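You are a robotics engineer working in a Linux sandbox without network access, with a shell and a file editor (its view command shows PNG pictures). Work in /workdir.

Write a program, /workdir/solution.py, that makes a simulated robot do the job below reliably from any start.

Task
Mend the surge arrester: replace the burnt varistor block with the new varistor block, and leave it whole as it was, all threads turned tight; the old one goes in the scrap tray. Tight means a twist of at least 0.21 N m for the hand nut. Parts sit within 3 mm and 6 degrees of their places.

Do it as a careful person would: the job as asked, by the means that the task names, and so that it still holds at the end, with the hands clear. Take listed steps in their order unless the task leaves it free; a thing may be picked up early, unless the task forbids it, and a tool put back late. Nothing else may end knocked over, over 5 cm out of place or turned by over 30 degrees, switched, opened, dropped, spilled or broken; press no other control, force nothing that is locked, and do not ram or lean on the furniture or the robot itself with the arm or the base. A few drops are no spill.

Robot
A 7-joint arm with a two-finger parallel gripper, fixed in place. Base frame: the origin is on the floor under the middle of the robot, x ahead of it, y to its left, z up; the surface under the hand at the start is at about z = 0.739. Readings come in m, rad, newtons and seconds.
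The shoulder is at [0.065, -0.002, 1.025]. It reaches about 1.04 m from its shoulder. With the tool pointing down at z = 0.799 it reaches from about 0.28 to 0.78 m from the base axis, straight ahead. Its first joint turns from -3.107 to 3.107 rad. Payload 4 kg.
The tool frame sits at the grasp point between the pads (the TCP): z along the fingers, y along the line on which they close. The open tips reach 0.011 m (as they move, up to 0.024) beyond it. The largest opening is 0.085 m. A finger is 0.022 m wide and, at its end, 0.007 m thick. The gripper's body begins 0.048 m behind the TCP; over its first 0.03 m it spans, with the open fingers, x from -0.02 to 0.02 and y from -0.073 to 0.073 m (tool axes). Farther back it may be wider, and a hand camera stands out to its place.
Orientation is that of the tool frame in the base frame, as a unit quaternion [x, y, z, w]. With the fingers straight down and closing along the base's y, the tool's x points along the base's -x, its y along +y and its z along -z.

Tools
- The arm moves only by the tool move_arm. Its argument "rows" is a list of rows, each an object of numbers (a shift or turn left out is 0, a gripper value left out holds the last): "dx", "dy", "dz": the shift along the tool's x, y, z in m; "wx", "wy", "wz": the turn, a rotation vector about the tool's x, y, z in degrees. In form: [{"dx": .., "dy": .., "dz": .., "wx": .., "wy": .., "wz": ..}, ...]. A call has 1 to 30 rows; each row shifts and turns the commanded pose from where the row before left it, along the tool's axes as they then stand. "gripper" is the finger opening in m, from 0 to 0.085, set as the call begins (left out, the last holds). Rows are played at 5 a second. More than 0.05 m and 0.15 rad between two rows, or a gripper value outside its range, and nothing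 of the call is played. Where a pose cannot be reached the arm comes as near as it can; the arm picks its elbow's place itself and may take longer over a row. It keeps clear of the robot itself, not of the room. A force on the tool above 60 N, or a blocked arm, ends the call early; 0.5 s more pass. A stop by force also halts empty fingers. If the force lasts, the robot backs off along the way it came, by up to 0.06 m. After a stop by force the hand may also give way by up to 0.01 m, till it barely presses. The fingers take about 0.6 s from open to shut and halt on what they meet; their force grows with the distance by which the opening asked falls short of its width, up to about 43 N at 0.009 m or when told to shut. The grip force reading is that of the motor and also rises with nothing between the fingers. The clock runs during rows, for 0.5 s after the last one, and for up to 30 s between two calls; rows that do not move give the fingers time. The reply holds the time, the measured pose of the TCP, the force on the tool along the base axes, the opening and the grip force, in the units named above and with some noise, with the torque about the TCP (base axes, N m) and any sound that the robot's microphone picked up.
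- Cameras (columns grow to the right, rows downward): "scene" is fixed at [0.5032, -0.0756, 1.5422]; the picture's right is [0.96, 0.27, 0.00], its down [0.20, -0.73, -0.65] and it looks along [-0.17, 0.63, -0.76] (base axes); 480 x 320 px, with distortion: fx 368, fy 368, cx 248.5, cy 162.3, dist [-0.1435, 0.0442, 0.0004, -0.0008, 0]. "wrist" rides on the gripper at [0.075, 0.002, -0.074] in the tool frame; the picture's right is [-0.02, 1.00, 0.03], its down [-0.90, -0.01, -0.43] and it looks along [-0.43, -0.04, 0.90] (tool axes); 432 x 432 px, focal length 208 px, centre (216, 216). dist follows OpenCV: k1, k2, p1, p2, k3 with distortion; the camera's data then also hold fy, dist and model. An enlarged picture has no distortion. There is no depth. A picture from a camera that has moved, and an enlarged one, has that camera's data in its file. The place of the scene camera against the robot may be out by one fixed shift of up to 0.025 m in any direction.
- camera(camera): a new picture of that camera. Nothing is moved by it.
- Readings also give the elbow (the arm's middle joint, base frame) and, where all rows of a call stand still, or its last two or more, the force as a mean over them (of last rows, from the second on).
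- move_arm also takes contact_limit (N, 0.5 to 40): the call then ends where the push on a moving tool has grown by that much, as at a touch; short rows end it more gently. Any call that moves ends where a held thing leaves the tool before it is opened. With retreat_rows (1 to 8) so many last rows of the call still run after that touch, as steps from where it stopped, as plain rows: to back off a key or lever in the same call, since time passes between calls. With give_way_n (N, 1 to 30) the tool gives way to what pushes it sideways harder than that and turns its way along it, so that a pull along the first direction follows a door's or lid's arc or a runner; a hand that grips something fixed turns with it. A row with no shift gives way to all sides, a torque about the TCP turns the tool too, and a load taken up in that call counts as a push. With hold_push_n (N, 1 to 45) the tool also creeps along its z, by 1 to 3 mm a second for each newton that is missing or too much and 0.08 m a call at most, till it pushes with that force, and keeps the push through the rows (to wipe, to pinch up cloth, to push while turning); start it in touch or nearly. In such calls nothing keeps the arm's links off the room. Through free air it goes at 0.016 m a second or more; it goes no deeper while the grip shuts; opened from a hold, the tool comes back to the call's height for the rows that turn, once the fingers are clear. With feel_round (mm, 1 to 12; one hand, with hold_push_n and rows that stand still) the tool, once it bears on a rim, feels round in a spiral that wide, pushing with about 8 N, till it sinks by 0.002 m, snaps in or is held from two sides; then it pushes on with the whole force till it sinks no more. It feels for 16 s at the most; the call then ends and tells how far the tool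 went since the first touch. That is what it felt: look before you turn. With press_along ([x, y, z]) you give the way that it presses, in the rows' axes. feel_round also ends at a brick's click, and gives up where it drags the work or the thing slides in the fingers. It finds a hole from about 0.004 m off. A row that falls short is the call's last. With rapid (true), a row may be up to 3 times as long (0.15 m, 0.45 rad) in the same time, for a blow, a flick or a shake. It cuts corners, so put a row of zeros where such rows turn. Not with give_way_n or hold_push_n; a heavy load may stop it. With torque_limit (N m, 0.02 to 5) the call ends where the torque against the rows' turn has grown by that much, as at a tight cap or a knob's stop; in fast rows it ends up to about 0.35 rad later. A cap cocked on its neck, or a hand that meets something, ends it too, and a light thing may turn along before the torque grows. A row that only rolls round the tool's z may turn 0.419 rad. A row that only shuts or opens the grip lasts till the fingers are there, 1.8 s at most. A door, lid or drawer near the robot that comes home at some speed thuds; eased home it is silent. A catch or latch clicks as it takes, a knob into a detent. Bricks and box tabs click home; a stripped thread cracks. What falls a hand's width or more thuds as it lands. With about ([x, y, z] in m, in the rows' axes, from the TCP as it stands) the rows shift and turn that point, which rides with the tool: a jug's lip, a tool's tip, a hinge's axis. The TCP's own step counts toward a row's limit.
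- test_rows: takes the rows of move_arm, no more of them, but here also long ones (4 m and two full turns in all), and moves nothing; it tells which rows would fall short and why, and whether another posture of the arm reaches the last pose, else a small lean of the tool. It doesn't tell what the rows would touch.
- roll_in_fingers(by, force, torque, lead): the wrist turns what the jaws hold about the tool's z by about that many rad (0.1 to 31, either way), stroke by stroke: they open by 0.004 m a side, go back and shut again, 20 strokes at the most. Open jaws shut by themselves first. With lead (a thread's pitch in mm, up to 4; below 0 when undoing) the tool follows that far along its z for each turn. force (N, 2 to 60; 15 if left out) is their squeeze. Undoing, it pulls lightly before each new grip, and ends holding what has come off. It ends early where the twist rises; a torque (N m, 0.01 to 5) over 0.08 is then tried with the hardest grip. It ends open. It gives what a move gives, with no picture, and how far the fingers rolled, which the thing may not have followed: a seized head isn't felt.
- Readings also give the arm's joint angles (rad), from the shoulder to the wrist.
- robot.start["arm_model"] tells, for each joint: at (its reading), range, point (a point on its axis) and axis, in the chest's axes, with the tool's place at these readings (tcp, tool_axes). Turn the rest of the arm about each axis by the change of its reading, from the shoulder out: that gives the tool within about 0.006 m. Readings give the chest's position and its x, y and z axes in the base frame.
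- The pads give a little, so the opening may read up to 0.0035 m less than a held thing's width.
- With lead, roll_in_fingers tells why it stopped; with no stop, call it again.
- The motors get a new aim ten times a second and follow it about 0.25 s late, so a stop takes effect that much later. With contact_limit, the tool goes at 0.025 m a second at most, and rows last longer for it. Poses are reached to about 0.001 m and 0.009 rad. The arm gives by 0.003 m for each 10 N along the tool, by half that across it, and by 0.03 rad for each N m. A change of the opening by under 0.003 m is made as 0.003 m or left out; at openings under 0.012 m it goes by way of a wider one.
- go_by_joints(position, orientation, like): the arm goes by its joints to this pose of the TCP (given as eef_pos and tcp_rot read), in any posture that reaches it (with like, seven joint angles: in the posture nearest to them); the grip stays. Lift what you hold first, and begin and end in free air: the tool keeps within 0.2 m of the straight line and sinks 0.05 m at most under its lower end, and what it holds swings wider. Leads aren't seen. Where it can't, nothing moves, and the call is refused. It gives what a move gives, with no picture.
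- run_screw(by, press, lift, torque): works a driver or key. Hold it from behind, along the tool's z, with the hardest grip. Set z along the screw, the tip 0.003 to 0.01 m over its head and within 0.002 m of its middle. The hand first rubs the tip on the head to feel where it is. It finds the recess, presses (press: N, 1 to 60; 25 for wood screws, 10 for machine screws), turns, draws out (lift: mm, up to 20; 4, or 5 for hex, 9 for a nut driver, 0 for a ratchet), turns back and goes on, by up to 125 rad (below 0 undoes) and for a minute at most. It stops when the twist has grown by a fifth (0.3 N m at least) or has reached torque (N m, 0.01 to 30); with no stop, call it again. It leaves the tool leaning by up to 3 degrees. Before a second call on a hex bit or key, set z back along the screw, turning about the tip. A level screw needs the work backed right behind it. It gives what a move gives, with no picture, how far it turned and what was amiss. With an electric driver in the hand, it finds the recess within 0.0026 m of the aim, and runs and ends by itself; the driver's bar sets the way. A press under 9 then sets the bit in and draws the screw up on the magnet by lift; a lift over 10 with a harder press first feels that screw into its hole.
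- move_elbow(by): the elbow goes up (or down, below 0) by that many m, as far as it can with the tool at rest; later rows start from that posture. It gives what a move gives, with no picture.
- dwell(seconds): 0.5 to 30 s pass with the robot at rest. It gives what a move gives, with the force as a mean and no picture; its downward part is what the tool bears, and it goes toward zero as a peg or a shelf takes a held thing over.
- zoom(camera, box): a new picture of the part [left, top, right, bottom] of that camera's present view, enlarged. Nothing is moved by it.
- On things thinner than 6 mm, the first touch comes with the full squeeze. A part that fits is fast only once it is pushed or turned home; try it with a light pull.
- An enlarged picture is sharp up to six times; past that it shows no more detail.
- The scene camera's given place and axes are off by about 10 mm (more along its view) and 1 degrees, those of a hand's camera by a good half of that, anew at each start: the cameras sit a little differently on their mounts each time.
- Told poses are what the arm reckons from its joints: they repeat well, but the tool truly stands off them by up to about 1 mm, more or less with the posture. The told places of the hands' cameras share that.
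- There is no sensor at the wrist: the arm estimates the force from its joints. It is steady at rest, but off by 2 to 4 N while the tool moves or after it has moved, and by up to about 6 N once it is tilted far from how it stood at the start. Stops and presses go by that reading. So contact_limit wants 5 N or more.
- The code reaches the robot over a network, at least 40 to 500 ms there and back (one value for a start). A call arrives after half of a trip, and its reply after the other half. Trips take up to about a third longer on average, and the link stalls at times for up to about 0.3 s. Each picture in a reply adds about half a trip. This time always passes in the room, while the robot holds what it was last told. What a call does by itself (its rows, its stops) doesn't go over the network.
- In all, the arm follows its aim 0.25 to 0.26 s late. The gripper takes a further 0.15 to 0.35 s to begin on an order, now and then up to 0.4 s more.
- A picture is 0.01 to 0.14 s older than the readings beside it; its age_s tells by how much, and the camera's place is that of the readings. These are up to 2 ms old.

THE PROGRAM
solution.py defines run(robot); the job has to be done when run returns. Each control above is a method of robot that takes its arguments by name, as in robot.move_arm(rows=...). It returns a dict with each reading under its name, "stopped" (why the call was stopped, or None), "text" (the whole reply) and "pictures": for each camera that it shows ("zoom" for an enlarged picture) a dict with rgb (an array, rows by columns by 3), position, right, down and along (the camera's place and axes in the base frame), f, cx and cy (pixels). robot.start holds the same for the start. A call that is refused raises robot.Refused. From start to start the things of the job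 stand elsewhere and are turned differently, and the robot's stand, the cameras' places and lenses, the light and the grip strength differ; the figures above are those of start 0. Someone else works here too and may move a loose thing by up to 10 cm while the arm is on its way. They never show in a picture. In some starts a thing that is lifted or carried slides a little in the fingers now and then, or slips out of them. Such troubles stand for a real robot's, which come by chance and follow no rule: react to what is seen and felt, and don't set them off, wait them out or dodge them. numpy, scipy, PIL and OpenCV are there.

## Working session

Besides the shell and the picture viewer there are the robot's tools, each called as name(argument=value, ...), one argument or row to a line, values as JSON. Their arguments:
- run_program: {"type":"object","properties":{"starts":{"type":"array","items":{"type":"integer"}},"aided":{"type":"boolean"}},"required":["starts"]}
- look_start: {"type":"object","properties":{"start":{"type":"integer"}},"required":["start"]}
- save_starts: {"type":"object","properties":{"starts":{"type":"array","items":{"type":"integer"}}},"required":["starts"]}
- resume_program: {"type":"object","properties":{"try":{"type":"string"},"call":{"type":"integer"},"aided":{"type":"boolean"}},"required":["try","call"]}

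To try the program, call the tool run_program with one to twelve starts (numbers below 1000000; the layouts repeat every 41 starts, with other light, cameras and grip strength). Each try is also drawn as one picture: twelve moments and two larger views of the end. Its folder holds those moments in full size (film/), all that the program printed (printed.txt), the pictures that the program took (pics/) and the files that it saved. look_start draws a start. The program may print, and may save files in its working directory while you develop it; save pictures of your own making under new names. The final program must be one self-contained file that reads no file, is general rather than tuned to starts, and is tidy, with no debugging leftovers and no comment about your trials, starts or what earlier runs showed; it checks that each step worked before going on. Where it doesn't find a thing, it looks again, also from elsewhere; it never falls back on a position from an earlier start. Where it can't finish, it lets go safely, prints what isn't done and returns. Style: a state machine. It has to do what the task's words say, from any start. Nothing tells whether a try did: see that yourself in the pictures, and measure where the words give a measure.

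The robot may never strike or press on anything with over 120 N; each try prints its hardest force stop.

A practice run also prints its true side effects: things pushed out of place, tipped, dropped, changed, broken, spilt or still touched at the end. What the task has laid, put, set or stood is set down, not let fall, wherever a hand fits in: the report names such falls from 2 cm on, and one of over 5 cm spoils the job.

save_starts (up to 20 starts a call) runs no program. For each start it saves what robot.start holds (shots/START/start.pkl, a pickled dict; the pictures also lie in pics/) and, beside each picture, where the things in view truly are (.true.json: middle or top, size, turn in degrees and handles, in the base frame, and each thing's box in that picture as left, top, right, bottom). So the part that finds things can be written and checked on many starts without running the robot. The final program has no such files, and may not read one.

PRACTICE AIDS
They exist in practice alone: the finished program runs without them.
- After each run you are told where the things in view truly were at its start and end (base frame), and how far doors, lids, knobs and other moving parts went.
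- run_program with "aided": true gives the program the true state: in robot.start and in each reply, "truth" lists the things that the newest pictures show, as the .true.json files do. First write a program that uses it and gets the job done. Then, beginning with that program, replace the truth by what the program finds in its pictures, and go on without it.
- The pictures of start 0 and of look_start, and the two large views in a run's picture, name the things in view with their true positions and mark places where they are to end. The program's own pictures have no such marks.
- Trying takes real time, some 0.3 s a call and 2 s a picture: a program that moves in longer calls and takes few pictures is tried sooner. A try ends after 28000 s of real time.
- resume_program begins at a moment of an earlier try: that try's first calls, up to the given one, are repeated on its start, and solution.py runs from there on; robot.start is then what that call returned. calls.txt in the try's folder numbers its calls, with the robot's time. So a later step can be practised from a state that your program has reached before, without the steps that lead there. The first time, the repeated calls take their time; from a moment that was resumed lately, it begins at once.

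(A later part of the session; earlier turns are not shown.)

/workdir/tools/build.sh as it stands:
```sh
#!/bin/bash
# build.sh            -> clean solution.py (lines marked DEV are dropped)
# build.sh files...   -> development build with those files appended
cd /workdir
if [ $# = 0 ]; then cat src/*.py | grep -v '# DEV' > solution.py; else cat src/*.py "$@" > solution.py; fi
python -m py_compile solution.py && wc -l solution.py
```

```bash
cd /workdir && sed -n 1020,1481p solution.py
```

```text
            raise Slipped
        view, across = self.look_at(self.part, expected), self.arm.axes[:, 1]
        ways = np.array([UP, across, np.cross(UP, across)]) * MM
        slid = Pose(expected.centre - 3 * MM * UP, expected.axis)
        pose, support = fit_pose(shape, view, slid, ways * [[7], [0.7], [0.3]])
        turned, better = fit_pose(shape, view, pose, ways * [[3], [0.7], [3]], [0.15 * across])
        if max(support, better) < 0.33:
            return False
        if better > support + 0.08:
            pose = Pose(turned.centre, turned.axis if angle_between(turned.axis, pose.axis) > 0.04 else pose.axis)
        self.hold = Pose((pose.centre - self.arm.position) @ self.arm.axes, pose.axis @ self.arm.axes)
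        return True

    def sees_room(self, spot, red):
        """Whether the floor round the spot is empty, and the tray's red or not as asked."""
        view = self.hand.look(spot, 0.1)
        view.hide(np.vstack([self.part.shape.hull(self.held_pose()) - slid * UP for slid in (0, 0.01)]))
        floor = level_grid(spot, 0.04, 2 * MM).reshape(-1, 3)
        floor = floor[length(floor - spot) < min(self.part.shape.span + 0.012, 0.04)]
        redness = view.sample(view.tints, floor)[:, 1] - self.bench.tint[1]
        amiss = (length(view.sample(view.edges(1.5), floor)) > 0.45) | ((redness > 0.45) != red)
        return (amiss & view.shows(floor[:, None] + circle(0.01, 0, 6)).all(1)).sum() < 10

    def confirm(self, part, expected):
        """Whether a close look shows the part near the expected pose. If so, its pose is brought up to date."""
        view, on_rod = self.look_at(part, expected), self.bench.is_on_rod(expected)
        pose, support = fit_pose(part.shape, view, expected, np.diag((0.5, 0.5, 3) if on_rod else (3, 3, 0.02)) * MM)
        if not on_rod:
            free, better = fit_freely(part.shape, view, pose)
            if better > support + 0.08:
                pose, support = Pose(free.centre, free.axis if free.lean > PLUMB else UP), better
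        elif not self.bench.is_on_rod(pose) or pose.centre[2] < part.seat.centre[2] - SEATED:
            return False
        if support < 0.33 or support < 0.45 and likeness(part, view, self.bench.tint, pose) < SEEN:
            return False
        part.pose = Pose(at_height(self.bench.foot, pose.centre[2])) if on_rod else pose
        return True

    def search(self, part, centre):
        """The pose of the part if it rests in view round the centre, in whatever way."""
        view, bench = self.hand.look(centre, 0.15), self.bench
        taken = [bench.foot] + [other.pose.centre for other in bench.parts if other is not part and other.pose]
        tried = []
        for score, rough in resting_poses(part, view, bench.tint, bench.tiles_in(view, centre, 0.2)):
            if score < 0.6 * SEEN or len(tried) == 3:
                break
            if count_near(rough.centre, taken + tried) == 0 and count_near(rough.centre, part.misses) < 2:
                tried.append(rough.centre)
                pose = self.examine(part, rough)
                if pose and count_near(pose.centre, part.misses) < 2:
                    return pose
        return None

    def examine(self, part, rough):
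        """The part's pose by a close look at a rough one, if it is the part that rests there."""
        view, table = self.look_at(part, rough), self.bench.foot[2]
        tint = self.bench.tint
        guesses = resting_poses(part, view, tint, [at_height(rough.centre, table + 2 * MM)])
        fits = [fit_freely(part.shape, view, guess) for guess in [rough] + [pose for _, pose in guesses[:4]]]
        scores = [(support > 0.35) * likeness(part, view, tint, pose)[0] for pose, support in fits]
        pose, _ = fits[np.argmax(scores)]
        if max(scores) < SEEN:
            return None
        axis = UP if pose.lean < 2 * PLUMB else pose.axis
        floor = pose.centre[2] + self.bench.overlap(pose.centre[None], 0, but=part.pose)
        height = min(floor, table + 8 * MM) + part.shape.rest_height(np.arccos(axis[2]))
        return Pose(view.on_plane(view.project(pose.centre), height), axis)


def count_near(point, places):
    return sum(length((place - point) * LEVEL) < 0.022 for place in places)


def way_through(stops):
    """The poses from the first stop on through the others, with a short rest at each."""
    return [tool for here, there in zip(stops, stops[1:]) for tool in (here, *here.way_to(there))] + stops[-1:]


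# ---------------------------------------------------------------- the job

TABLE_HEIGHT = 0.739
THREAD_PITCH = 1.25     # mm
TIGHT = 0.45            # N m

# Where the brass ring is looked at from: yaw from the arm's heading, tilt, and the ring's place in the tool's axes.
RING_VIEWS = [(-1.57, 0.0, (0.06, 0.0, 0.065)), (-1.57, 0.45, (0.0, 0.0, 0.055)), (-1.57, -0.45, (0.0, 0.0, 0.045)),
              (-3.1, 0.0, (0.0, 0.0, 0.035)), (-2.0, 0.0, (0.0, 0.0, 0.035)), (-0.8, 0.0, (0.0, 0.0, 0.035)),
              (-0.8, 0.0, (0.04, 0.06, 0.07)), (-0.8, 0.0, (0.04, -0.06, 0.07)), (-0.8, 0.2, (0.0, 0.0, 0.16))]


class State(Enum):
    SURVEY = auto()
    MEASURE = auto()
    MAP = auto()
    CHOOSE = auto()
    INSPECT = auto()
    FIND = auto()
    PICK_UP = auto()
    UNSCREW = auto()
    LIFT = auto()
    SET_DOWN = auto()
    FIND_TRAY = auto()
    PUT_ON = auto()
    TIGHTEN = auto()
    CHECK = auto()
    WITHDRAW = auto()
    DONE = auto()


class Place(Enum):
    TABLE = auto()
    TRAY = auto()
    ROD = auto()


class Repair:
    """The state machine. Each state is a method of its name that returns the next state."""

    TRIES = 12

    def __init__(self, robot):
        self.robot = robot
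        self.arm = Arm(robot)
        self.hand = Hand(self.arm)
        self.sightings = self.arrester_sightings()
        self.visits, self.attempt = Counter(), 0
        self.foot = self.scale = self.bench = self.handler = None
        self.spare = self.burnt = self.disc = self.nut = None
        self.stack = []                 # the parts on the rod, from the bottom up
        self.to_fit = []                # the parts that are to go on, from the top down
        self.part = self.goal = None    # the part whose turn it is, and its place
        self.hindered = None            # the state to go on with after a withdrawal

    def run(self):
        state = State.SURVEY
        try:
            while state is not State.DONE:
                state = self.step(state)
            print("The arrester is mended, its nut is tight, and the burnt block is in the scrap tray.")
        except (GiveUp, self.robot.Refused) as reason:
            self.give_up(reason)

    def step(self, state):
        self.visits[state, self.part, self.goal] += 1
        self.attempt = self.visits[state, self.part, self.goal]
        if self.attempt > self.TRIES:
            raise GiveUp(f"the step {state.name} keeps failing")
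        try:
            return getattr(self, state.name.lower())()
        except Slipped:
            print(f"The {self.part.name} slipped out of the fingers.")
            self.handler.let_go(self.part.shape.width + 0.014)
            return State.FIND
        except Hindered:
            self.hindered = self.missed() if state is State.PICK_UP else state
            return State.WITHDRAW

    def withdraw(self):
        """Go up and take an easy posture before trying again."""
        self.back_off()
        self.arm.swing_to(overlook(self.foot))
        return self.hindered

    def back_off(self):
        self.handler.rise()
        self.arm.move(self.arm.tool.no_lower_than(self.foot[2] + 0.35).within_reach())

    # -------- getting to know the bench

    def arrester_sightings(self):
        """Places where the hand's camera sees an arrester, looking first where the scene camera suggests."""
        scene = View(self.robot.camera(camera="scene")["pictures"]["scene"])
        aim = scene.on_plane(scene.centre, TABLE_HEIGHT)
        sweep = [at_height(SHOULDER + 0.58 * heading(azimuth(aim) + turn), TABLE_HEIGHT)
                 for turn in (0, 0.3, -0.3, 0.8, -0.8) if azimuth(aim) + turn < MAST - 0.15]
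        for point in [find_arrester(scene, aim, 0.4), *sweep]:
            if point is not None:
                self.arm.swing_to(overlook(point))
                foot = find_arrester(self.hand.look(point), point, 0.25)
                if foot is not None:
                    yield foot

    def survey(self):
        self.arm.grip(WIDEST)
        self.foot = next(self.sightings, None)
        if self.foot is None:
            raise GiveUp("the arrester was not found")
        return State.MEASURE

    def measure(self):
        """Find the rod's axis, the parts' size and the camera's error from views all round the nut."""
        ring, sightings = self.foot + UP * 0.143, []
        for number, (turn, tilt, offset) in enumerate(RING_VIEWS):
            arrived = self.arm.move(Tool.at(ring, offset, azimuth(ring) + turn, tilt).within_reach())
            view = self.hand.look(ring, 0.04 if sightings else 0.05)
            pixels = find_brass_ring(view, ring, 0.03)
            if arrived and pixels is not None:
                sightings.append((self.arm.axes, view, pixels))
                shift, twist, ring, misfit = calibrate(sightings, self.foot[2] + 0.143)
            elif len(sightings) <= number / 2:
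                break
        if len(sightings) >= len(RING_VIEWS) - 1 and misfit < 0.4 * MM:
            for axes, view, _ in sightings:
                view.correct(axes @ shift, twist)
            support, self.scale, plate = measure_plate([view for _, view, _ in sightings], ring)
            if support > 0.3:
                self.hand.correct(shift, twist)
                self.foot = plate - UP * 114.3 * MM * self.scale
                return State.MAP
        self.arm.move(overlook(self.foot))
        return State.SURVEY

    def map(self):
        """Chart the table from above, again from another side if the tray or the leaflet is not made out."""
        self.arm.move(overlook(self.foot, turn=0.1 - 0.5 * self.attempt))
        view = self.hand.look(self.foot)
        bench = self.bench = Bench(view, self.foot, self.scale)
        if not (bench.tray and bench.leaflet) and self.attempt < 3:
            return State.MAP
        self.handler = Handler(self.hand, bench)
        self.spare = make_block("new varistor block", self.scale)
        self.disc, self.nut = make_disc(self.scale), make_nut(self.scale)
        blocks = [make_block("sound varistor block", self.scale) for _ in range(3)]
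        self.stack = [*blocks, self.disc, make_housing(self.scale), make_plate(self.scale), self.nut]
        for part, height in zip(self.stack, (29, 51.7, 74.4, 97.1, 29, 108.6, 120)):
            part.pose = part.seat = Pose(self.foot + UP * (height * MM * self.scale + part.shape.height / 2))
        bench.parts = [*self.stack, self.spare]
        tiles = bench.tiles_in(view, self.foot, 0.42)
        likely = resting_poses(self.spare, view, bench.tint, tiles[~bench.is_bare(tiles)])
        self.seek(self.spare, likely[0][1].centre if likely else self.foot)
        return State.CHOOSE

    def seek(self, part, near):
        """Look for a loose part near a place, then farther and farther round it, till two views agree on it."""
        handler, near = self.handler, at_height(near, self.foot[2])
        around = near + np.vstack([circle(0.2, 0, 6), circle(0.4, 0, 10)])
        around = around[(abs(length(around[:, :2] - SHOULDER[:2]) - 0.55) < 0.27) & (azimuth(around) < MAST - 0.15)]
        handler.rise()
        self.arm.grip(WIDEST)
        for side in (-0.6, -2.4):
            for point, turn in [(near, side), (near, side - 2.0), *((point, side) for point in around)]:
                handler.hover(overlook(point, 0.27, turn))
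                pose = handler.search(part, point)
                if pose:
                    handler.hover(overlook(pose.centre, 0.2, -1.5))
                    if handler.confirm(part, pose):
                        return
                    part.misses.append(pose.centre)
            part.misses = []
        raise GiveUp(f"the {part.name} was not found")

    def find(self):
        part = self.part
        if self.bench.off_axis(part.pose.centre) < 0.03:
            self.handler.rise()
            self.arm.grip(WIDEST)
            self.face_the_rod(part.seat.centre)
            if self.handler.confirm(part, Pose(part.seat.centre + UP * 3 * MM)):
                return State.PICK_UP
        near, part.pose = part.pose.centre, Pose(at_height(part.pose.centre, self.foot[2] + part.shape.height / 2))
        self.seek(part, near)
        return State.PICK_UP

    def find_tray(self):
        near = self.bench.tray.centre if self.bench.tray else self.foot
        for point in [near, self.foot, *(near + circle(0.15, 0, 4))]:
            self.handler.hover(overlook(point))
            tray = self.bench.tray_in(self.hand.look(point))
            if tray:
                self.bench.tray = tray
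                return State.SET_DOWN if self.handler.part else State.CHECK
        raise GiveUp("the scrap tray was not found")

    def face_the_rod(self, point, turn=-1.2):
        self.handler.hover(Tool.at(point, (0, 0, 0.1), azimuth(point) + turn, 0.35).within_reach())

    # -------- deciding

    def choose(self):
        if self.burnt is None and self.stack[-1] is self.disc:
            return State.INSPECT
        if self.burnt is None or self.burnt in self.stack:
            self.part = self.stack.pop()
            self.goal = Place.TRAY if self.part is self.burnt else Place.TABLE
            self.to_fit.append(self.spare if self.part is self.burnt else self.part)
        elif self.to_fit:
            self.part, self.goal = self.to_fit[-1], Place.ROD
        else:
            return State.FIND_TRAY
        return State.PICK_UP

    def inspect(self):
        """The burnt block is the one of the three whose side is dark and not green."""
        blocks, turn = self.stack[:3], -0.7 - 0.5 * self.attempt
        self.face_the_rod(blocks[1].seat.centre, turn)
        view = self.hand.look(blocks[1].seat.centre, 0.05)
        side = circle(blocks[1].shape.radius, 0, 40)
        side = side[unit(side) @ unit((view.position - self.foot) * LEVEL) > 0.5]
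        charred = [np.median(view.sample(view.tints, block.seat.centre + side) @ [-0.3, 1, 0]) for block in blocks]
        if max(charred) - np.median(charred) < 0.2:
            return State.INSPECT
        self.burnt = blocks[np.argmax(charred)]
        self.burnt.name, self.burnt.paint = "burnt varistor block", [(r, z, BLACK) for r, z, _ in self.burnt.paint]
        self.spare.seat = self.burnt.seat
        return State.CHOOSE

    # -------- moving a part

    def pick_up(self):
        part, handler = self.part, self.handler
        screwed_on = part is self.nut and self.bench.is_on_rod(part.pose)
        grasp = handler.plan_grasp(part, self.goal is Place.ROD, [0.0] if screwed_on else TILTS)
        self.arm.grip(grasp.gap)
        handler.travel(grasp.tool.shifted(UP * HOVER))
        expected = part.pose
        if not handler.confirm(part, expected):
            return self.missed()
        shift = part.pose.centre - expected.centre
        if length(shift) > 4 * MM or angle_between(part.pose.axis, expected.axis) > 0.12:
            return State.PICK_UP
        tool = grasp.tool.shifted(shift)
        self.arm.move(tool.shifted(UP * 0.025), step=0.01)
        if self.arm.feel_down(tool) < 0.3 * part.grip_depth * MM:
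            if screwed_on:
                return State.TIGHTEN if self.goal is Place.ROD else State.UNSCREW
            if handler.close_on(part):
                handler.take_over(part)
                return State.LIFT
        handler.let_go(grasp.gap)
        return self.missed()

    def missed(self):
        self.part.misses.append(self.part.pose.centre)
        return State.FIND

    def centre_on_nut(self):
        """Bring the open fingers back round the nut, at the height where it is seen."""
        nut = self.nut
        if not self.handler.confirm(nut, nut.pose):
            raise Slipped
        below = fingertip(nut.shape.width) - nut.grip_depth * MM * self.scale + nut.shape.height / 2
        self.arm.move(Tool.at(nut.pose.centre, (0, 0, below), self.arm.tool.yaw))

    def unscrew(self):
        reply = self.arm.call("roll_in_fingers", by=-31, force=60 if self.attempt > 4 else 35, lead=-THREAD_PITCH)
        if "come off" not in reply["text"]:
            self.centre_on_nut()
            return State.UNSCREW
        self.nut.pose = Pose(self.nut.seat.centre + UP * 0.01)
        self.handler.take_over(self.nut)
        return State.LIFT

    def lift(self):
        """Draw the part straight up, off the rod if it is on it."""
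        handler = self.handler
        clear = self.arm.tool.no_lower_than(handler.clear_height([self.arm.tool]))
        if not self.arm.move(clear, step=0.01, contact_limit=25):
            handler.let_go(self.part.shape.width + 0.014)
            return State.FIND
        return State.PUT_ON if handler.check_hold() and self.goal is Place.ROD else State.SET_DOWN

    def set_down(self):
        """Leave the part in the tray, or on the table for later or for a better grip."""
        part, handler, bench = self.part, self.handler, self.bench
        scrap = self.goal is Place.TRAY
        if scrap and not bench.tray:
            return State.FIND_TRAY
        spot = bench.tray.centre + UP * bench.TRAY_FLOOR if scrap else bench.free_spot(part)
        stance = handler.plan_release([spot, spot - 0.02 * heading(azimuth(spot))])
        if not (stance and self.lower_onto(spot, stance, scrap)):
            bench.rule_out(spot)
            return State.FIND_TRAY if scrap else State.SET_DOWN
        handler.let_go(stance.gap)
        if part.pose.lean < 0.5:
            part.pose = Pose(at_height(part.pose.centre, spot[2] + part.shape.height / 2))
        self.arm.move(self.arm.tool.shifted(UP * HOVER), step=0.015)
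        if not handler.confirm(part, part.pose):
            return State.FIND
        return State.CHOOSE if scrap or (self.goal is Place.TABLE and part.pose.lean < PLUMB) else State.PICK_UP

    def lower_onto(self, spot, stance, red):
        """Carry the part over the spot and, if that is free, lower it till it bears. Tells whether it does."""
        handler = self.handler
        handler.travel(stance.tool.shifted(UP * 0.12))
        if not handler.sees_room(spot, red):
            return False
        handler.travel(stance.tool.shifted(UP * 0.025))
        return handler.lower(stance.tool.shifted(UP * -0.004)) < 0.008

    def put_on(self):
        part, handler = self.part, self.handler
        stance = handler.plan_seating(part, handler.hold)
        if stance is None or (part is self.nut and abs(stance.tool.tilt) > PLUMB):
            return State.SET_DOWN
        stroke = self.bench.rod_top - part.seat.centre[2] + part.shape.height / 2
        handler.travel(stance.tool.shifted(UP * (stroke + 0.018)))
        if not handler.check_hold():
            return State.SET_DOWN
        if abs(upright_tilt(handler.hold) - stance.tool.tilt) > 0.02:
            return State.PUT_ON
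        tool = Tool.at(part.seat.centre, handler.hold.centre, stance.tool.yaw, stance.tool.tilt)
        self.arm.move(tool.shifted(UP * (stroke + 0.01)), step=0.01)
        short = handler.lower(tool)
        enough = stroke - 2 * MM if part is self.nut else SEATED
        if short > enough:
            self.arm.feel_round()
            short = handler.lower(self.arm.tool.shifted(UP * (part.seat.centre - handler.held_pose().centre)))
        if short > enough:
            return State.LIFT
        if part is self.nut:
            return State.TIGHTEN
        handler.let_go(stance.gap)
        self.arm.move(self.arm.tool.shifted(UP * HOVER), step=0.015)
        return self.fitted() if handler.confirm(part, part.seat) and part.gap < SEATED else State.FIND

    def fitted(self):
        self.part.pose = self.part.seat
        self.stack.append(self.to_fit.pop())
        return State.CHOOSE

    def tighten(self):
        handler = self.handler
        if handler.part:
            self.nut.pose, handler.part = handler.held_pose(), None
        reply = self.arm.call("roll_in_fingers", by=31, force=30, lead=THREAD_PITCH, torque=TIGHT)
        self.centre_on_nut()
        if "rose to the torque" not in reply["text"]:
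            return State.TIGHTEN
        if self.nut.gap > SEATED:
            return State.UNSCREW
        handler.rise()
        self.arm.grip(WIDEST)
        return self.fitted()

    # -------- ending

    def check(self):
        """With the hand high over the tray: the burnt block is still in it."""
        self.part, self.goal = self.burnt, Place.TRAY
        if not self.handler.confirm(self.burnt, self.burnt.pose):
            self.seek(self.burnt, self.bench.tray.centre)
        return State.DONE if self.bench.tray.outside(self.burnt.pose.centre) < -0.008 else State.PICK_UP

    def give_up(self, reason):
        undone = [f"the {part.name} is not fitted" for part in reversed(self.to_fit)]
        if self.burnt is None or self.burnt in self.stack or self.goal is Place.TRAY:
            undone.insert(0, "the burnt block is not in the scrap tray")
        print(f"Stopped, as {reason}. Not done: {'; '.join(undone)}.")
        if self.handler:
            with suppress(GiveUp, Slipped, Hindered, self.robot.Refused):
                if self.handler.part:
                    self.goal = Place.TABLE
                    self.set_down()
            with suppress(Slipped, self.robot.Refused):
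                if self.handler.part:
                    self.arm.feel_down(self.arm.tool.shifted(UP * (self.foot[2] - self.arm.position[2])))
            self.handler.let_go(self.arm.gap + 0.012)
            self.back_off()


def run(robot):
    Repair(robot).run()
```

```bash
cd /workdir && sed -i 's/\btrials\b/samples/g' src/c_vision.py && tools/build.sh && awk 'length>120' solution.py; cat tools/sum.sh
```

```text
1481 solution.py
#!/bin/bash
# one line for each try of a batch: the unusual states, the seating gaps and the ending
for d in $(ls -d /workdir/runs/$1_start* | sort -t t -k3 -n); do
python - $d <<'P'
import sys,re,collections
L=open(sys.argv[1]+'/log.txt').read().split('\n')
st=collections.Counter(re.sub(r'Place\.|varistor |porcelain |pressure |hand |end ','',l[6:]) for l in L if l.startswith('STATE'))
odd=[f'{k}x{n}' for k,n in st.items() if k.startswith('FIND ') or (n>(2 if 'sound' in k else 1) and not k.startswith(('CHOOSE','UNSCREW nut TABLE','TIGHTEN'))) or k.startswith('UNSCREW nut ROD')]
gaps=[l.split()[1] for l in L if l.startswith('    gap')]; short=[l.split()[1] for l in L if l.startswith('    short')]
ev=[l[:110] for l in L if re.match('The .* slipped|HINDERED|Stopped|CRASH|  REFUSED',l)]
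print(sys.argv[1].split('start')[1],'OK' if any('is mended' in l for l in L) else 'FAIL','un',st['UNSCREW nut TABLE'],'ti',st['TIGHTEN nut ROD'],'short',' '.join(short),'gap',' '.join(gaps),odd,ev,L[-2])
P
done
```

run_program(
  starts=[141,346],
)

```text
start 141: the program ran to its end; ended at 762 s after 224 calls; force stops 0; side effects: none; picture: runs/024_start141/film.png
truly, at the start (base frame, m): varistor block middle [0.139, 0.501, 0.745], turned 67.0 degrees; porcelain housing middle [0.018, 0.609, 0.802], turned -6.0 degrees; end plate middle [0.018, 0.609, 0.847], turned -6.0 degrees; hand nut middle [0.018, 0.609, 0.864], turned 88.0 degrees; scrap tray top [0.346, 0.585, 0.737], turned 18.0 degrees
truly, at the end (base frame, m): porcelain housing middle [0.017, 0.609, 0.802], turned -5.0 degrees; end plate middle [0.018, 0.608, 0.847], turned -9.0 degrees; hand nut middle [0.018, 0.609, 0.861], turned -68.0 degrees; burnt varistor block middle [0.349, 0.587, 0.749], turned -22.0 degrees; scrap tray top [0.346, 0.585, 0.737], turned 18.0 degrees; scrap tray middle [0.346, 0.585, 0.748], turned 18.0 degrees
The arrester is mended, its nut is tight, and the burnt block is in the scrap tray.

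start 346: the program ran to its end; ended at 725 s after 209 calls; force stops 0; side effects: none; picture: runs/024_start346/film.png
truly, at the start (base frame, m): varistor block middle [0.139, 0.501, 0.745], turned 67.0 degrees; porcelain housing middle [0.018, 0.609, 0.802], turned -6.0 degrees; end plate middle [0.018, 0.609, 0.847], turned -6.0 degrees; hand nut middle [0.018, 0.609, 0.864], turned 88.0 degrees; scrap tray top [0.346, 0.585, 0.737], turned 18.0 degrees
truly, at the end (base frame, m): porcelain housing middle [0.018, 0.609, 0.802], turned -5.0 degrees; end plate middle [0.018, 0.609, 0.847], turned -7.0 degrees; hand nut middle [0.018, 0.609, 0.861], turned -69.0 degrees; burnt varistor block middle [0.348, 0.585, 0.749], turned -67.0 degrees; scrap tray top [0.346, 0.585, 0.737], turned 18.0 degrees; scrap tray middle [0.346, 0.585, 0.748], turned 18.0 degrees
The arrester is mended, its nut is tight, and the burnt block is in the scrap tray.
```

run_program(
  starts=[20,21,22,23,24,25,26,27,28,29],
)

```text
start 20: the program ran to its end; ended at 707 s after 206 calls; force stops 0; side effects: none; picture: runs/025_start20/film.png
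truly, at the start (base frame, m): varistor block middle [0.614, 0.288, 0.749], turned 43.0 degrees; porcelain housing middle [0.635, 0.201, 0.809], turned -83.0 degrees; end plate middle [0.635, 0.201, 0.857], turned -83.0 degrees; hand nut middle [0.635, 0.201, 0.873], turned 60.0 degrees; scrap tray top [0.607, -0.047, 0.741], turned -68.0 degrees; scrap tray middle [0.607, -0.047, 0.751], turned -68.0 degrees
truly, at the end (base frame, m): porcelain housing middle [0.635, 0.203, 0.809], turned -82.0 degrees; end plate middle [0.635, 0.201, 0.856], turned -83.0 degrees; hand nut middle [0.635, 0.201, 0.871], turned -75.0 degrees; burnt varistor block middle [0.609, -0.046, 0.753], turned -107.0 degrees; scrap tray top [0.607, -0.047, 0.741], turned -68.0 degrees; scrap tray middle [0.607, -0.047, 0.751], turned -68.0 degrees
The arrester is mended, its nut is tight, and the burnt block is in the scrap tray.

start 21: the program ran to its end; ended at 958 s after 284 calls; force stops 0; side effects: none; picture: runs/025_start21/film.png
truly, at the start (base frame, m): varistor block middle [0.524, 0.126, 0.753], turned -150.0 degrees; porcelain housing middle [0.471, 0.421, 0.812], turned -55.0 degrees; end plate middle [0.471, 0.421, 0.859], turned -55.0 degrees; hand nut middle [0.471, 0.421, 0.873], turned -55.0 degrees; scrap tray top [0.622, 0.203, 0.745], turned -60.0 degrees; scrap tray middle [0.622, 0.203, 0.756], turned -60.0 degrees
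truly, at the end (base frame, m): porcelain housing middle [0.471, 0.421, 0.812], turned -55.0 degrees; end plate middle [0.471, 0.421, 0.859], turned -55.0 degrees; hand nut middle [0.471, 0.421, 0.873], turned -141.0 degrees; burnt varistor block middle [0.625, 0.203, 0.757], turned -81.0 degrees; scrap tray top [0.622, 0.203, 0.745], turned -60.0 degrees; scrap tray middle [0.622, 0.203, 0.756], turned -60.0 degrees; leaflet middle [0.694, 0.486, 0.867], turned -48.0 degrees
The arrester is mended, its nut is tight, and the burnt block is in the scrap tray.

start 22: the program ran to its end; ended at 657 s after 203 calls; force stops 0; side effects: none; picture: runs/025_start22/film.png
truly, at the start (base frame, m): varistor block middle [0.698, -0.07, 0.756], turned -86.0 degrees; porcelain housing middle [0.65, 0.061, 0.813], turned -85.0 degrees; end plate middle [0.65, 0.061, 0.86], turned -85.0 degrees; hand nut middle [0.65, 0.061, 0.874], turned -85.0 degrees; scrap tray top [0.652, -0.313, 0.748], turned -76.0 degrees
truly, at the end (base frame, m): porcelain housing middle [0.649, 0.062, 0.813], turned -85.0 degrees; end plate middle [0.65, 0.062, 0.86], turned -84.0 degrees; hand nut middle [0.65, 0.061, 0.874], turned -21.0 degrees; burnt varistor block middle [0.653, -0.313, 0.76], turned -119.0 degrees; scrap tray top [0.652, -0.313, 0.748], turned -76.0 degrees; scrap tray middle [0.652, -0.313, 0.759], turned -76.0 degrees
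The arrester is mended, its nut is tight, and the burnt block is in the scrap tray.

start 23: the program ran to its end; ended at 871 s after 280 calls; force stops 0; side effects: none; picture: runs/025_start23/film.png
truly, at the start (base frame, m): varistor block middle [0.382, 0.471, 0.742], turned -59.0 degrees; porcelain housing middle [0.293, 0.533, 0.799], turned -32.0 degrees; end plate middle [0.293, 0.533, 0.846], turned -32.0 degrees; hand nut middle [0.293, 0.533, 0.86], turned -32.0 degrees; scrap tray top [0.49, 0.336, 0.734], turned -69.0 degrees
truly, at the end (base frame, m): porcelain housing middle [0.293, 0.533, 0.799], turned -32.0 degrees; end plate middle [0.294, 0.532, 0.846], turned -36.0 degrees; hand nut middle [0.293, 0.533, 0.86], turned -72.0 degrees; burnt varistor block middle [0.496, 0.338, 0.746], turned -64.0 degrees; scrap tray top [0.49, 0.336, 0.734], turned -69.0 degrees; scrap tray middle [0.49, 0.336, 0.745], turned -69.0 degrees
The sound varistor block slipped out of the fingers.
The arrester is mended, its nut is tight, and the burnt block is in the scrap tray.

start 24: the program ran to its end; ended at 862 s after 280 calls; force stops 0; side effects: none; picture: runs/025_start24/film.png
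truly, at the start (base frame, m): varistor block middle [0.372, 0.321, 0.75], turned -21.0 degrees; porcelain housing middle [0.472, 0.434, 0.814], turned -48.0 degrees; end plate middle [0.472, 0.434, 0.866], turned -48.0 degrees; hand nut middle [0.472, 0.434, 0.885], turned -120.0 degrees; scrap tray top [0.566, 0.259, 0.741], turned -13.0 degrees
truly, at the end (base frame, m): porcelain housing middle [0.472, 0.436, 0.814], turned -49.0 degrees; end plate middle [0.472, 0.435, 0.866], turned -47.0 degrees; hand nut middle [0.472, 0.434, 0.882], turned -11.0 degrees; burnt varistor block middle [0.569, 0.258, 0.754], turned -62.0 degrees; scrap tray top [0.566, 0.259, 0.741], turned -13.0 degrees; scrap tray middle [0.566, 0.259, 0.752], turned -13.0 degrees
The burnt varistor block slipped out of the fingers.
The arrester is mended, its nut is tight, and the burnt block is in the scrap tray.

start 25: the program ran to its end; ended at 881 s after 268 calls; force stops 0; side effects: none; picture: runs/025_start25/film.png
truly, at the start (base frame, m): varistor block middle [0.106, -0.49, 0.745], turned -63.0 degrees; porcelain housing middle [0.203, -0.577, 0.809], turned -131.0 degrees; end plate middle [0.203, -0.577, 0.861], turned -131.0 degrees; hand nut middle [0.203, -0.577, 0.877], turned -131.0 degrees; scrap tray top [-0.018, -0.775, 0.736], turned -134.0 degrees
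truly, at the end (base frame, m): porcelain housing middle [0.203, -0.577, 0.809], turned -130.0 degrees; end plate middle [0.204, -0.577, 0.861], turned -130.0 degrees; hand nut middle [0.203, -0.577, 0.877], turned 149.0 degrees; burnt varistor block middle [-0.017, -0.776, 0.749], turned -53.0 degrees; scrap tray top [-0.018, -0.775, 0.736], turned -134.0 degrees; scrap tray middle [-0.018, -0.775, 0.747], turned -134.0 degrees
The arrester is mended, its nut is tight, and the burnt block is in the scrap tray.

start 26: the program ran to its end; ended at 800 s after 209 calls; force stops 0; side effects: none; picture: runs/025_start26/film.png
truly, at the start (base frame, m): varistor block middle [0.372, 0.422, 0.753], turned 102.0 degrees; porcelain housing middle [0.341, 0.596, 0.809], turned -38.0 degrees; end plate middle [0.341, 0.596, 0.854], turned -38.0 degrees; hand nut middle [0.341, 0.596, 0.869], turned -38.0 degrees; scrap tray top [0.516, 0.507, 0.746], turned -38.0 degrees
truly, at the end (base frame, m): porcelain housing middle [0.341, 0.596, 0.809], turned -30.0 degrees; end plate middle [0.341, 0.596, 0.854], turned -39.0 degrees; hand nut middle [0.341, 0.596, 0.869], turned -23.0 degrees; burnt varistor block middle [0.519, 0.509, 0.757], turned -138.0 degrees; scrap tray top [0.516, 0.507, 0.746], turned -38.0 degrees; scrap tray middle [0.516, 0.507, 0.756], turned -38.0 degrees; leaflet middle [0.499, 0.778, 0.884], turned -41.0 degrees
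The arrester is mended, its nut is tight, and the burnt block is in the scrap tray.

start 27: the program ran to its end; ended at 822 s after 219 calls; force stops 0; side effects: none; picture: runs/025_start27/film.png
truly, at the start (base frame, m): varistor block middle [0.356, 0.491, 0.758], turned 127.0 degrees; porcelain housing middle [0.288, 0.639, 0.819], turned -37.0 degrees; end plate middle [0.288, 0.639, 0.869], turned -37.0 degrees; hand nut middle [0.288, 0.639, 0.885], turned 155.0 degrees; scrap tray top [0.477, 0.36, 0.749], turned 135.0 degrees
truly, at the end (base frame, m): porcelain housing middle [0.288, 0.64, 0.819], turned -52.0 degrees; end plate middle [0.288, 0.64, 0.869], turned -142.0 degrees; hand nut middle [0.288, 0.639, 0.884], turned -167.0 degrees; burnt varistor block middle [0.478, 0.362, 0.761], turned -66.0 degrees; scrap tray top [0.477, 0.36, 0.749], turned 135.0 degrees; scrap tray middle [0.477, 0.36, 0.759], turned 135.0 degrees
The arrester is mended, its nut is tight, and the burnt block is in the scrap tray.

start 28: the program ran to its end; ended at 782 s after 236 calls; force stops 0; side effects: none; picture: runs/025_start28/film.png
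truly, at the start (base frame, m): varistor block middle [0.439, 0.372, 0.759], turned 22.0 degrees; porcelain housing middle [0.467, 0.558, 0.818], turned -46.0 degrees; end plate middle [0.467, 0.558, 0.865], turned -46.0 degrees; hand nut middle [0.467, 0.558, 0.881], turned 9.0 degrees; scrap tray top [0.64, 0.381, 0.752], turned -40.0 degrees
truly, at the end (base frame, m): porcelain housing middle [0.466, 0.559, 0.818], turned -23.0 degrees; end plate middle [0.467, 0.559, 0.865], turned -166.0 degrees; hand nut middle [0.467, 0.558, 0.88], turned -55.0 degrees; burnt varistor block middle [0.644, 0.381, 0.763], turned 38.0 degrees; scrap tray top [0.64, 0.381, 0.752], turned -40.0 degrees; scrap tray middle [0.64, 0.381, 0.764], turned -40.0 degrees
The arrester is mended, its nut is tight, and the burnt block is in the scrap tray.

start 29: the program ran to its end; ended at 681 s after 231 calls; force stops 0; side effects: none; picture: runs/025_start29/film.png
truly, at the start (base frame, m): varistor block middle [0.36, 0.382, 0.756], turned -132.0 degrees; porcelain housing middle [0.22, 0.641, 0.814], turned -34.0 degrees; end plate middle [0.22, 0.641, 0.862], turned -34.0 degrees; hand nut middle [0.22, 0.641, 0.878], turned 131.0 degrees; scrap tray top [0.432, 0.522, 0.748], turned 1.0 degrees
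truly, at the end (base frame, m): porcelain housing middle [0.221, 0.642, 0.814], turned -27.0 degrees; end plate middle [0.221, 0.641, 0.862], turned -34.0 degrees; hand nut middle [0.22, 0.641, 0.877], turned 56.0 degrees; burnt varistor block middle [0.434, 0.523, 0.76], turned -48.0 degrees; scrap tray top [0.432, 0.522, 0.748], turned 1.0 degrees; scrap tray middle [0.432, 0.522, 0.76], turned 1.0 degrees
The arrester is mended, its nut is tight, and the burnt block is in the scrap tray.
```

View /workdir/runs/025_start23/film.png

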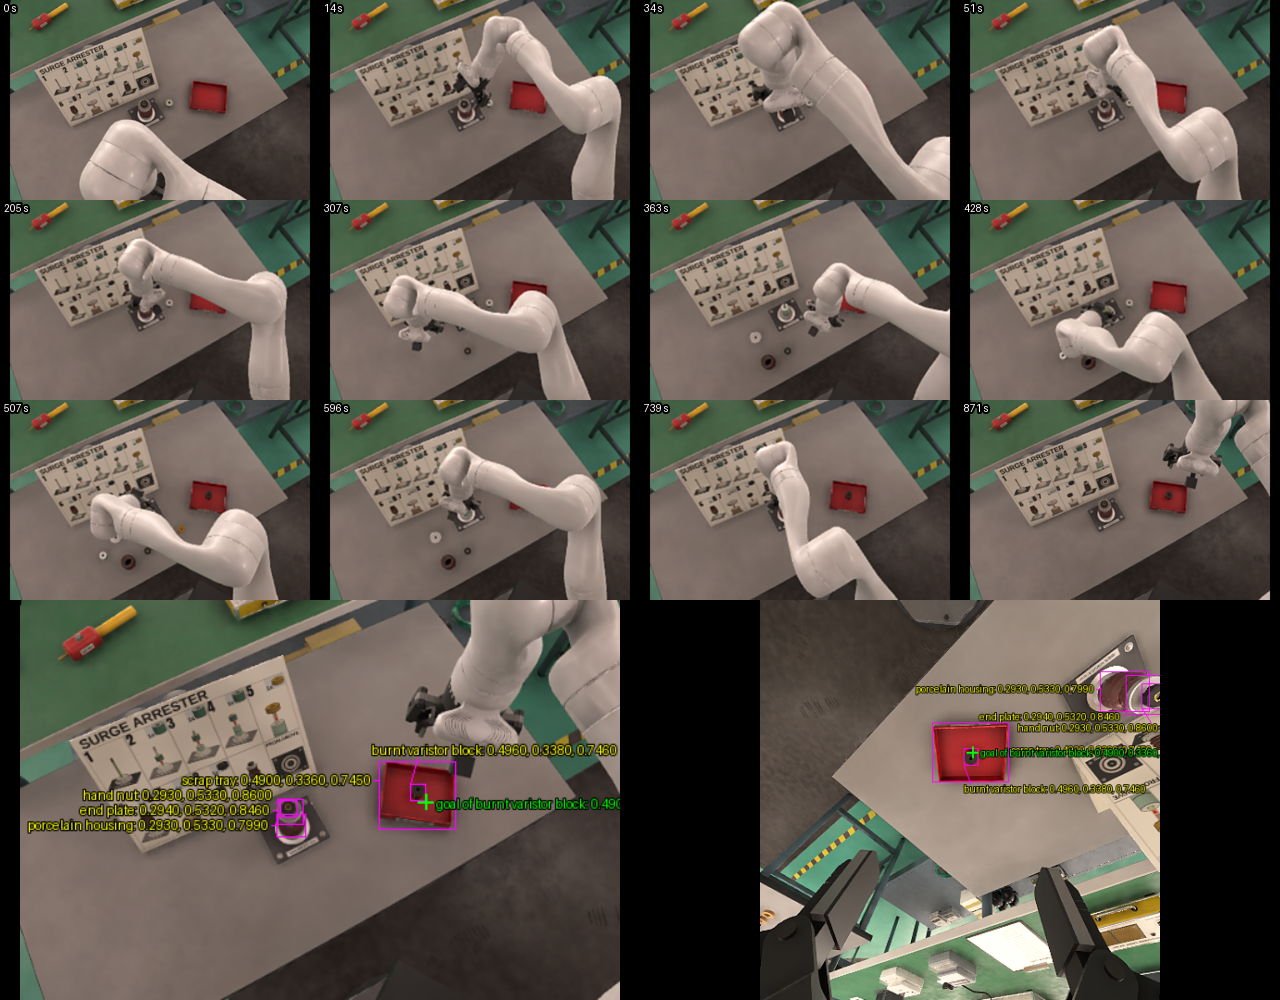

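```bash
cd /workdir && ls runs/025_start23 runs/025_start23/film | head -40; for s in 20 21 22 23 24 25 26 27 28 29; do echo == $s; grep -n roll_in runs/025_start$s/calls.txt | cut -c1-260; done; cat tools/sh.py
```

```text
runs/025_start23:
calls.txt
film
film.png
pics
printed.txt
solution.py

runs/025_start23/film:
00_0s.png
01_14s.png
02_34s.png
03_51s.png
04_205s.png
05_307s.png
06_363s.png
07_428s.png
08_507s.png
09_596s.png
10_739s.png
11_871s.png
== 20
38:38 126.4 s roll_in_fingers
41:41 196.5 s roll_in_fingers
44:44 248.9 s roll_in_fingers
190:190 546.6 s roll_in_fingers
193:193 609.6 s roll_in_fingers
196:196 672.7 s roll_in_fingers
199:199 696.7 s roll_in_fingers
== 21
40:40 128.8 s roll_in_fingers
43:43 201.8 s roll_in_fingers
46:46 274.6 s roll_in_fingers
49:49 312.4 s roll_in_fingers
270:270 809.8 s roll_in_fingers
273:273 872.5 s roll_in_fingers
276:276 943.2 s roll_in_fingers
== 22
38:38 125.9 s roll_in_fingers
41:41 197.9 s roll_in_fingers
44:44 251.5 s roll_in_fingers
189:189 552.8 s roll_in_fingers
192:192 614.3 s roll_in_fingers
195:195 642.9 s roll_in_fingers
== 23
38:38 132.1 s roll_in_fingers
41:41 204.6 s roll_in_fingers
44:44 275.4 s roll_in_fingers
266:266 738.5 s roll_in_fingers
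269:269 802.1 s roll_in_fingers
272:272 858.4 s roll_in_fingers
== 24
38:38 126.1 s roll_in_fingers
41:41 199.1 s roll_in_fingers
44:44 253.1 s roll_in_fingers
263:263 695.5 s roll_in_fingers
266:266 757.9 s roll_in_fingers
269:269 820.7 s roll_in_fingers
272:272 849.1 s roll_in_fingers
== 25
38:38 146.8 s roll_in_fingers
41:41 219.6 s roll_in_fingers
44:44 273.2 s roll_in_fingers
254:254 760.0 s roll_in_fingers
257:257 823.2 s roll_in_fingers
260:260 865.2 s roll_in_fingers
== 26
38:38 132.0 s roll_in_fingers
41:41 204.9 s roll_in_fingers
44:44 277.8 s roll_in_fingers
47:47 315.8 s roll_in_fingers
193:193 637.3 s roll_in_fingers
196:196 699.9 s roll_in_fingers
199:199 761.9 s roll_in_fingers
202:202 788.6 s roll_in_fingers
== 27
38:38 132.9 s roll_in_fingers
41:41 203.8 s roll_in_fingers
44:44 276.8 s roll_in_fingers
47:47 297.9 s roll_in_fingers
203:203 645.8 s roll_in_fingers
206:206 708.1 s roll_in_fingers
209:209 771.5 s roll_in_fingers
212:212 811.9 s roll_in_fingers
== 28
38:38 125.4 s roll_in_fingers
41:41 198.1 s roll_in_fingers
44:44 251.7 s roll_in_fingers
222:222 637.6 s roll_in_fingers
225:225 699.3 s roll_in_fingers
228:228 769.8 s roll_in_fingers
== 29
38:38 129.8 s roll_in_fingers
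41:41 199.5 s roll_in_fingers
217:217 576.6 s roll_in_fingers
220:220 638.6 s roll_in_fingers
223:223 667.0 s roll_in_fingers
import sys,pickle,re,numpy as np,cv2
# sh.py out cols size regex runs...
out,cols,size,rx=sys.argv[1],int(sys.argv[2]),int(sys.argv[3]),sys.argv[4]
ims=[]
for r in sys.argv[5:]:
    for i,s in enumerate(pickle.load(open(f'/workdir/runs/{r}/shots.pkl','rb'))):
        if re.search(rx,f"{i}:{s['tag']}"):
            im=s['pic']['rgb']; k=size/max(im.shape[:2]); im=cv2.resize(np.ascontiguousarray(im),None,fx=k,fy=k,interpolation=cv2.INTER_AREA)
            t=np.zeros((size,size,3),np.uint8); t[:im.shape[0],:im.shape[1]]=im[:size,:size]
            cv2.putText(t,f"{r.split('start')[1]} {i} {s['tag'][:24]}",(2,12),0,0.42,(255,255,0),1); ims.append(t)
while len(ims)%cols: ims.append(ims[0]*0)
cv2.imwrite(out,np.vstack([np.hstack(ims[i:i+cols]) for i in range(0,len(ims),cols)])[:,:,::-1])
```

```bash
cd /workdir && rm -f v/a.png && ls runs/025_start23/pics | tail -8; python - <<'P'
import cv2,glob,numpy as np
rows=[]
for s in range(20,30):
    d=f'runs/025_start{s}'
    end=cv2.imread(sorted(glob.glob(d+'/film/*.png'))[-1])
    end=cv2.resize(end,(390,260),interpolation=cv2.INTER_AREA)
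    z=sorted(glob.glob(d+'/pics/*zoom*.png'))
    a=[cv2.resize(cv2.imread(z[i]),(130,130),interpolation=cv2.INTER_AREA) for i in (-3,-1)]
    t=np.hstack([end,np.vstack(a)]); cv2.putText(t,str(s),(4,18),0,0.6,(0,255,255),2); rows.append(t)
rows+= [rows[0]*0]*2
cv2.imwrite('v/a.png',np.vstack([np.hstack(rows[i:i+3]) for i in range(0,12,3)]))
P
```

```text
300_zoom.json
300_zoom.png
304_zoom.json
304_zoom.png
310_zoom.json
310_zoom.png
311_zoom.json
311_zoom.png
```

View /workdir/v/a.png

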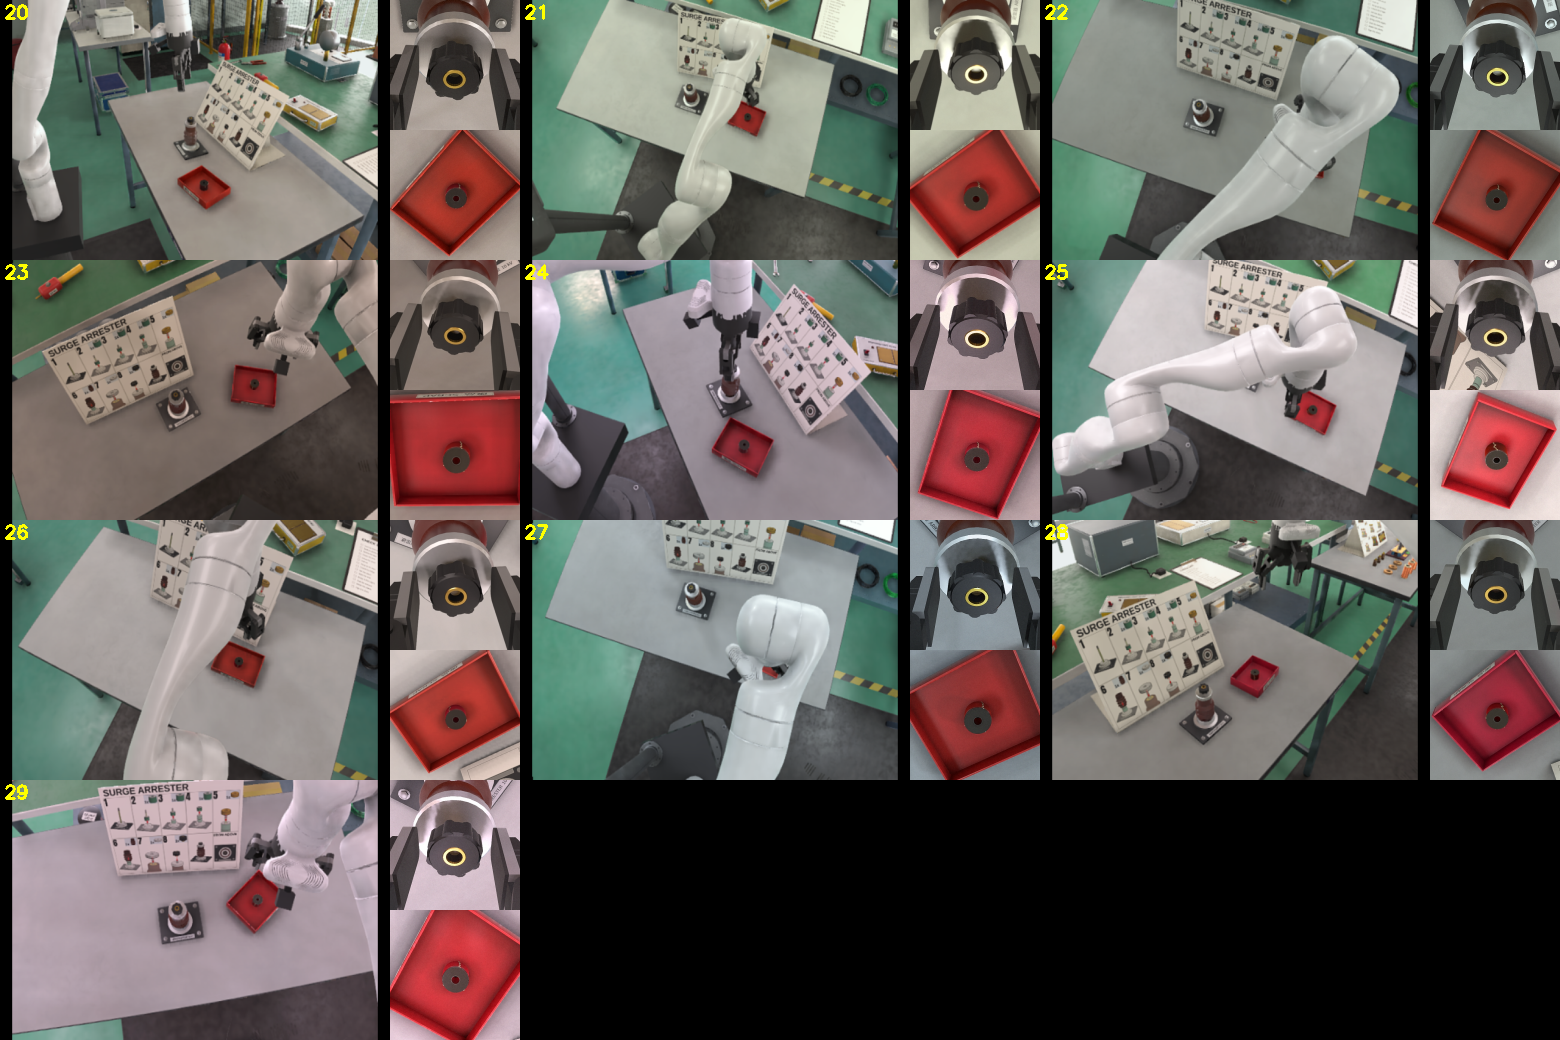

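```bash
cd /workdir && cp solution.py clean_v2.py && cp -r src src_v2 && cat tools/ed.py && cat tools/dev.py && grep -n 'DEV' src/*.py
```

```text
def sub(f,a,b):
    import glob
    f=glob.glob(f'/workdir/src/{f}*')[0]; s=open(f).read(); assert s.count(a)==1,(f,a,s.count(a)); open(f,'w').write(s.replace(a,b))
def between(f,a,b,new):
    import glob
    f=glob.glob(f'/workdir/src/{f}*')[0]; s=open(f).read(); i=s.index(a); j=s.index(b,i) if b else len(s); open(f,'w').write(s[:i]+new+s[j:])


# ================================================================ development harness
import pickle, builtins, traceback, time
np.set_printoptions(precision=4, suppress=True, linewidth=220)
_LOG = open('log.txt', 'w'); _SHOTS = []; _G = dict(n=0, truth=None, state='', offset=lambda s: np.zeros(3))
def print(*a): builtins.print(*a, file=_LOG, flush=True)
_SKIP = ('clock','eef_pos','tcp_rot','force','moment','finger_gap','grasp_force','joint angles','elbow','chest position','chest axes','mean force')
class _Proxy:
    def __init__(s, r): s.r = r; s.start = r.start; s.Refused = r.Refused
    def __getattr__(s, name):
        def f(**k):
            try: o = getattr(s.r, name)(**k)
            except s.r.Refused as e: print('  REFUSED', name, e); raise
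            _G['n'] += 1
            if name in ('camera', 'zoom'): _G['truth'] = o.get('truth'); return o
            extra = [l[:150] for l in o['text'].split('\n') if l.split(':')[0] not in _SKIP and not l.startswith(('joints allow', 'stopped'))]
            print(' ', _G['n'], name, len(k.get('rows', '')), {a: (round(b, 3) if isinstance(b, float) else b) for a, b in k.items() if a not in ('rows', 'position', 'orientation', 'like')} or '', 't', o.get('clock'), 'p', o.get('eef_pos'), 'F', o.get('force'), 'g', o.get('finger_gap'), 'q', np.round(o.get('joint angles', 0), 2).tolist(), (o['stopped'] or '')[:110], extra or '')
            return o
        return f
_look = Hand.look
def _look2(self, point, half=np.inf):
    v = _look(self, point, half)
    _SHOTS.append(dict(tag=_G['state'], pic=dict(rgb=v.rgb.astype(np.uint8), position=v.position.copy(), right=v.axes[:, 0].copy(), down=v.axes[:, 1].copy(), along=v.axes[:, 2].copy(), f=v.focal[0], cx=v.centre[0] + .5, cy=v.centre[1] + .5), hidden=np.packbits(v.hidden > 0), p=self.arm.position, R=self.arm.axes, gap=self.arm.gap, truth=_G['truth'], point=point, half=half, n=_G['n']))
    print(' ', _G['n'], 'pic', len(_SHOTS) - 1, half)
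    return v
Hand.look = _look2
_run = run
def run(robot):
    t = time.process_time()
    try: _run(_Proxy(robot))
    except Exception: print('CRASH', traceback.format_exc()); builtins.print('CRASH')
    finally:
        pickle.dump(_SHOTS, open('shots.pkl', 'wb')); print('CPU', round(time.process_time() - t))
src/h_handler.py:193:        print('    hold', (pose.centre - expected.centre) @ self.arm.axes * 1000, round(support, 2), (turned.centre - expected.centre) @ self.arm.axes * 1000, round(angle_between(turned.axis, expected.axis), 3), round(better, 2))  # DEV
src/h_handler.py:209:        print('    ground', len(floor), amiss.sum(), (amiss & view.shows(floor[:, None] + circle(0.01, 0, 6)).all(1)).sum())  # DEV
src/h_handler.py:216:        print('    confirm', part.name, (pose.centre - expected.centre) * 1000, round(support, 2), round(likeness(part, view, self.bench.tint, pose)[0], 2))  # DEV
src/h_handler.py:220:                print('    free', (free.centre - expected.centre) * 1000, free.axis, round(better, 2))  # DEV
src/h_handler.py:239:                print('    rough', round(score, 2), rough)  # DEV
src/h_handler.py:253:        print('    examine', np.round(scores, 2), np.round([f[1] for f in fits], 2), pose)  # DEV
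src/k_repair.py:66:        _G['state'] = f"{state.name} {self.part.name if self.part else ''}"; print('STATE', _G['state'], self.goal)  # DEV
src/k_repair.py:78:            print('HINDERED')  # DEV
src/k_repair.py:130:            print('CAL', shift, twist, ring, round(misfit * 1000, 2), round(support, 2), self.scale)  # DEV
src/k_repair.py:153:        print('MAP', self.foot, self.bench.tray, self.bench.leaflet); pickle.dump((self.foot, self.scale), open('foot.pkl', 'wb'))  # DEV
src/k_repair.py:226:        print('    charred', charred)  # DEV
src/k_repair.py:240:        print('    grasp', grasp, round(grasp.tool.yaw - azimuth(grasp.tool.position), 2))  # DEV
src/k_repair.py:298:        print('    release', stance)  # DEV
src/k_repair.py:331:        tool = tool.shifted(_G['offset'](self))  # DEV
src/k_repair.py:334:        print('    short', round(short * 1000, 1), 'of', round(stroke * 1000, 1), stance)  # DEV
src/k_repair.py:338:            print('    felt', (handler.held_pose().centre - part.seat.centre) * 1000)  # DEV
src/k_repair.py:340:            print('    short', round(short * 1000, 1))  # DEV
src/k_repair.py:350:        print('    gap', round(self.part.gap * 1000, 1))  # DEV
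```

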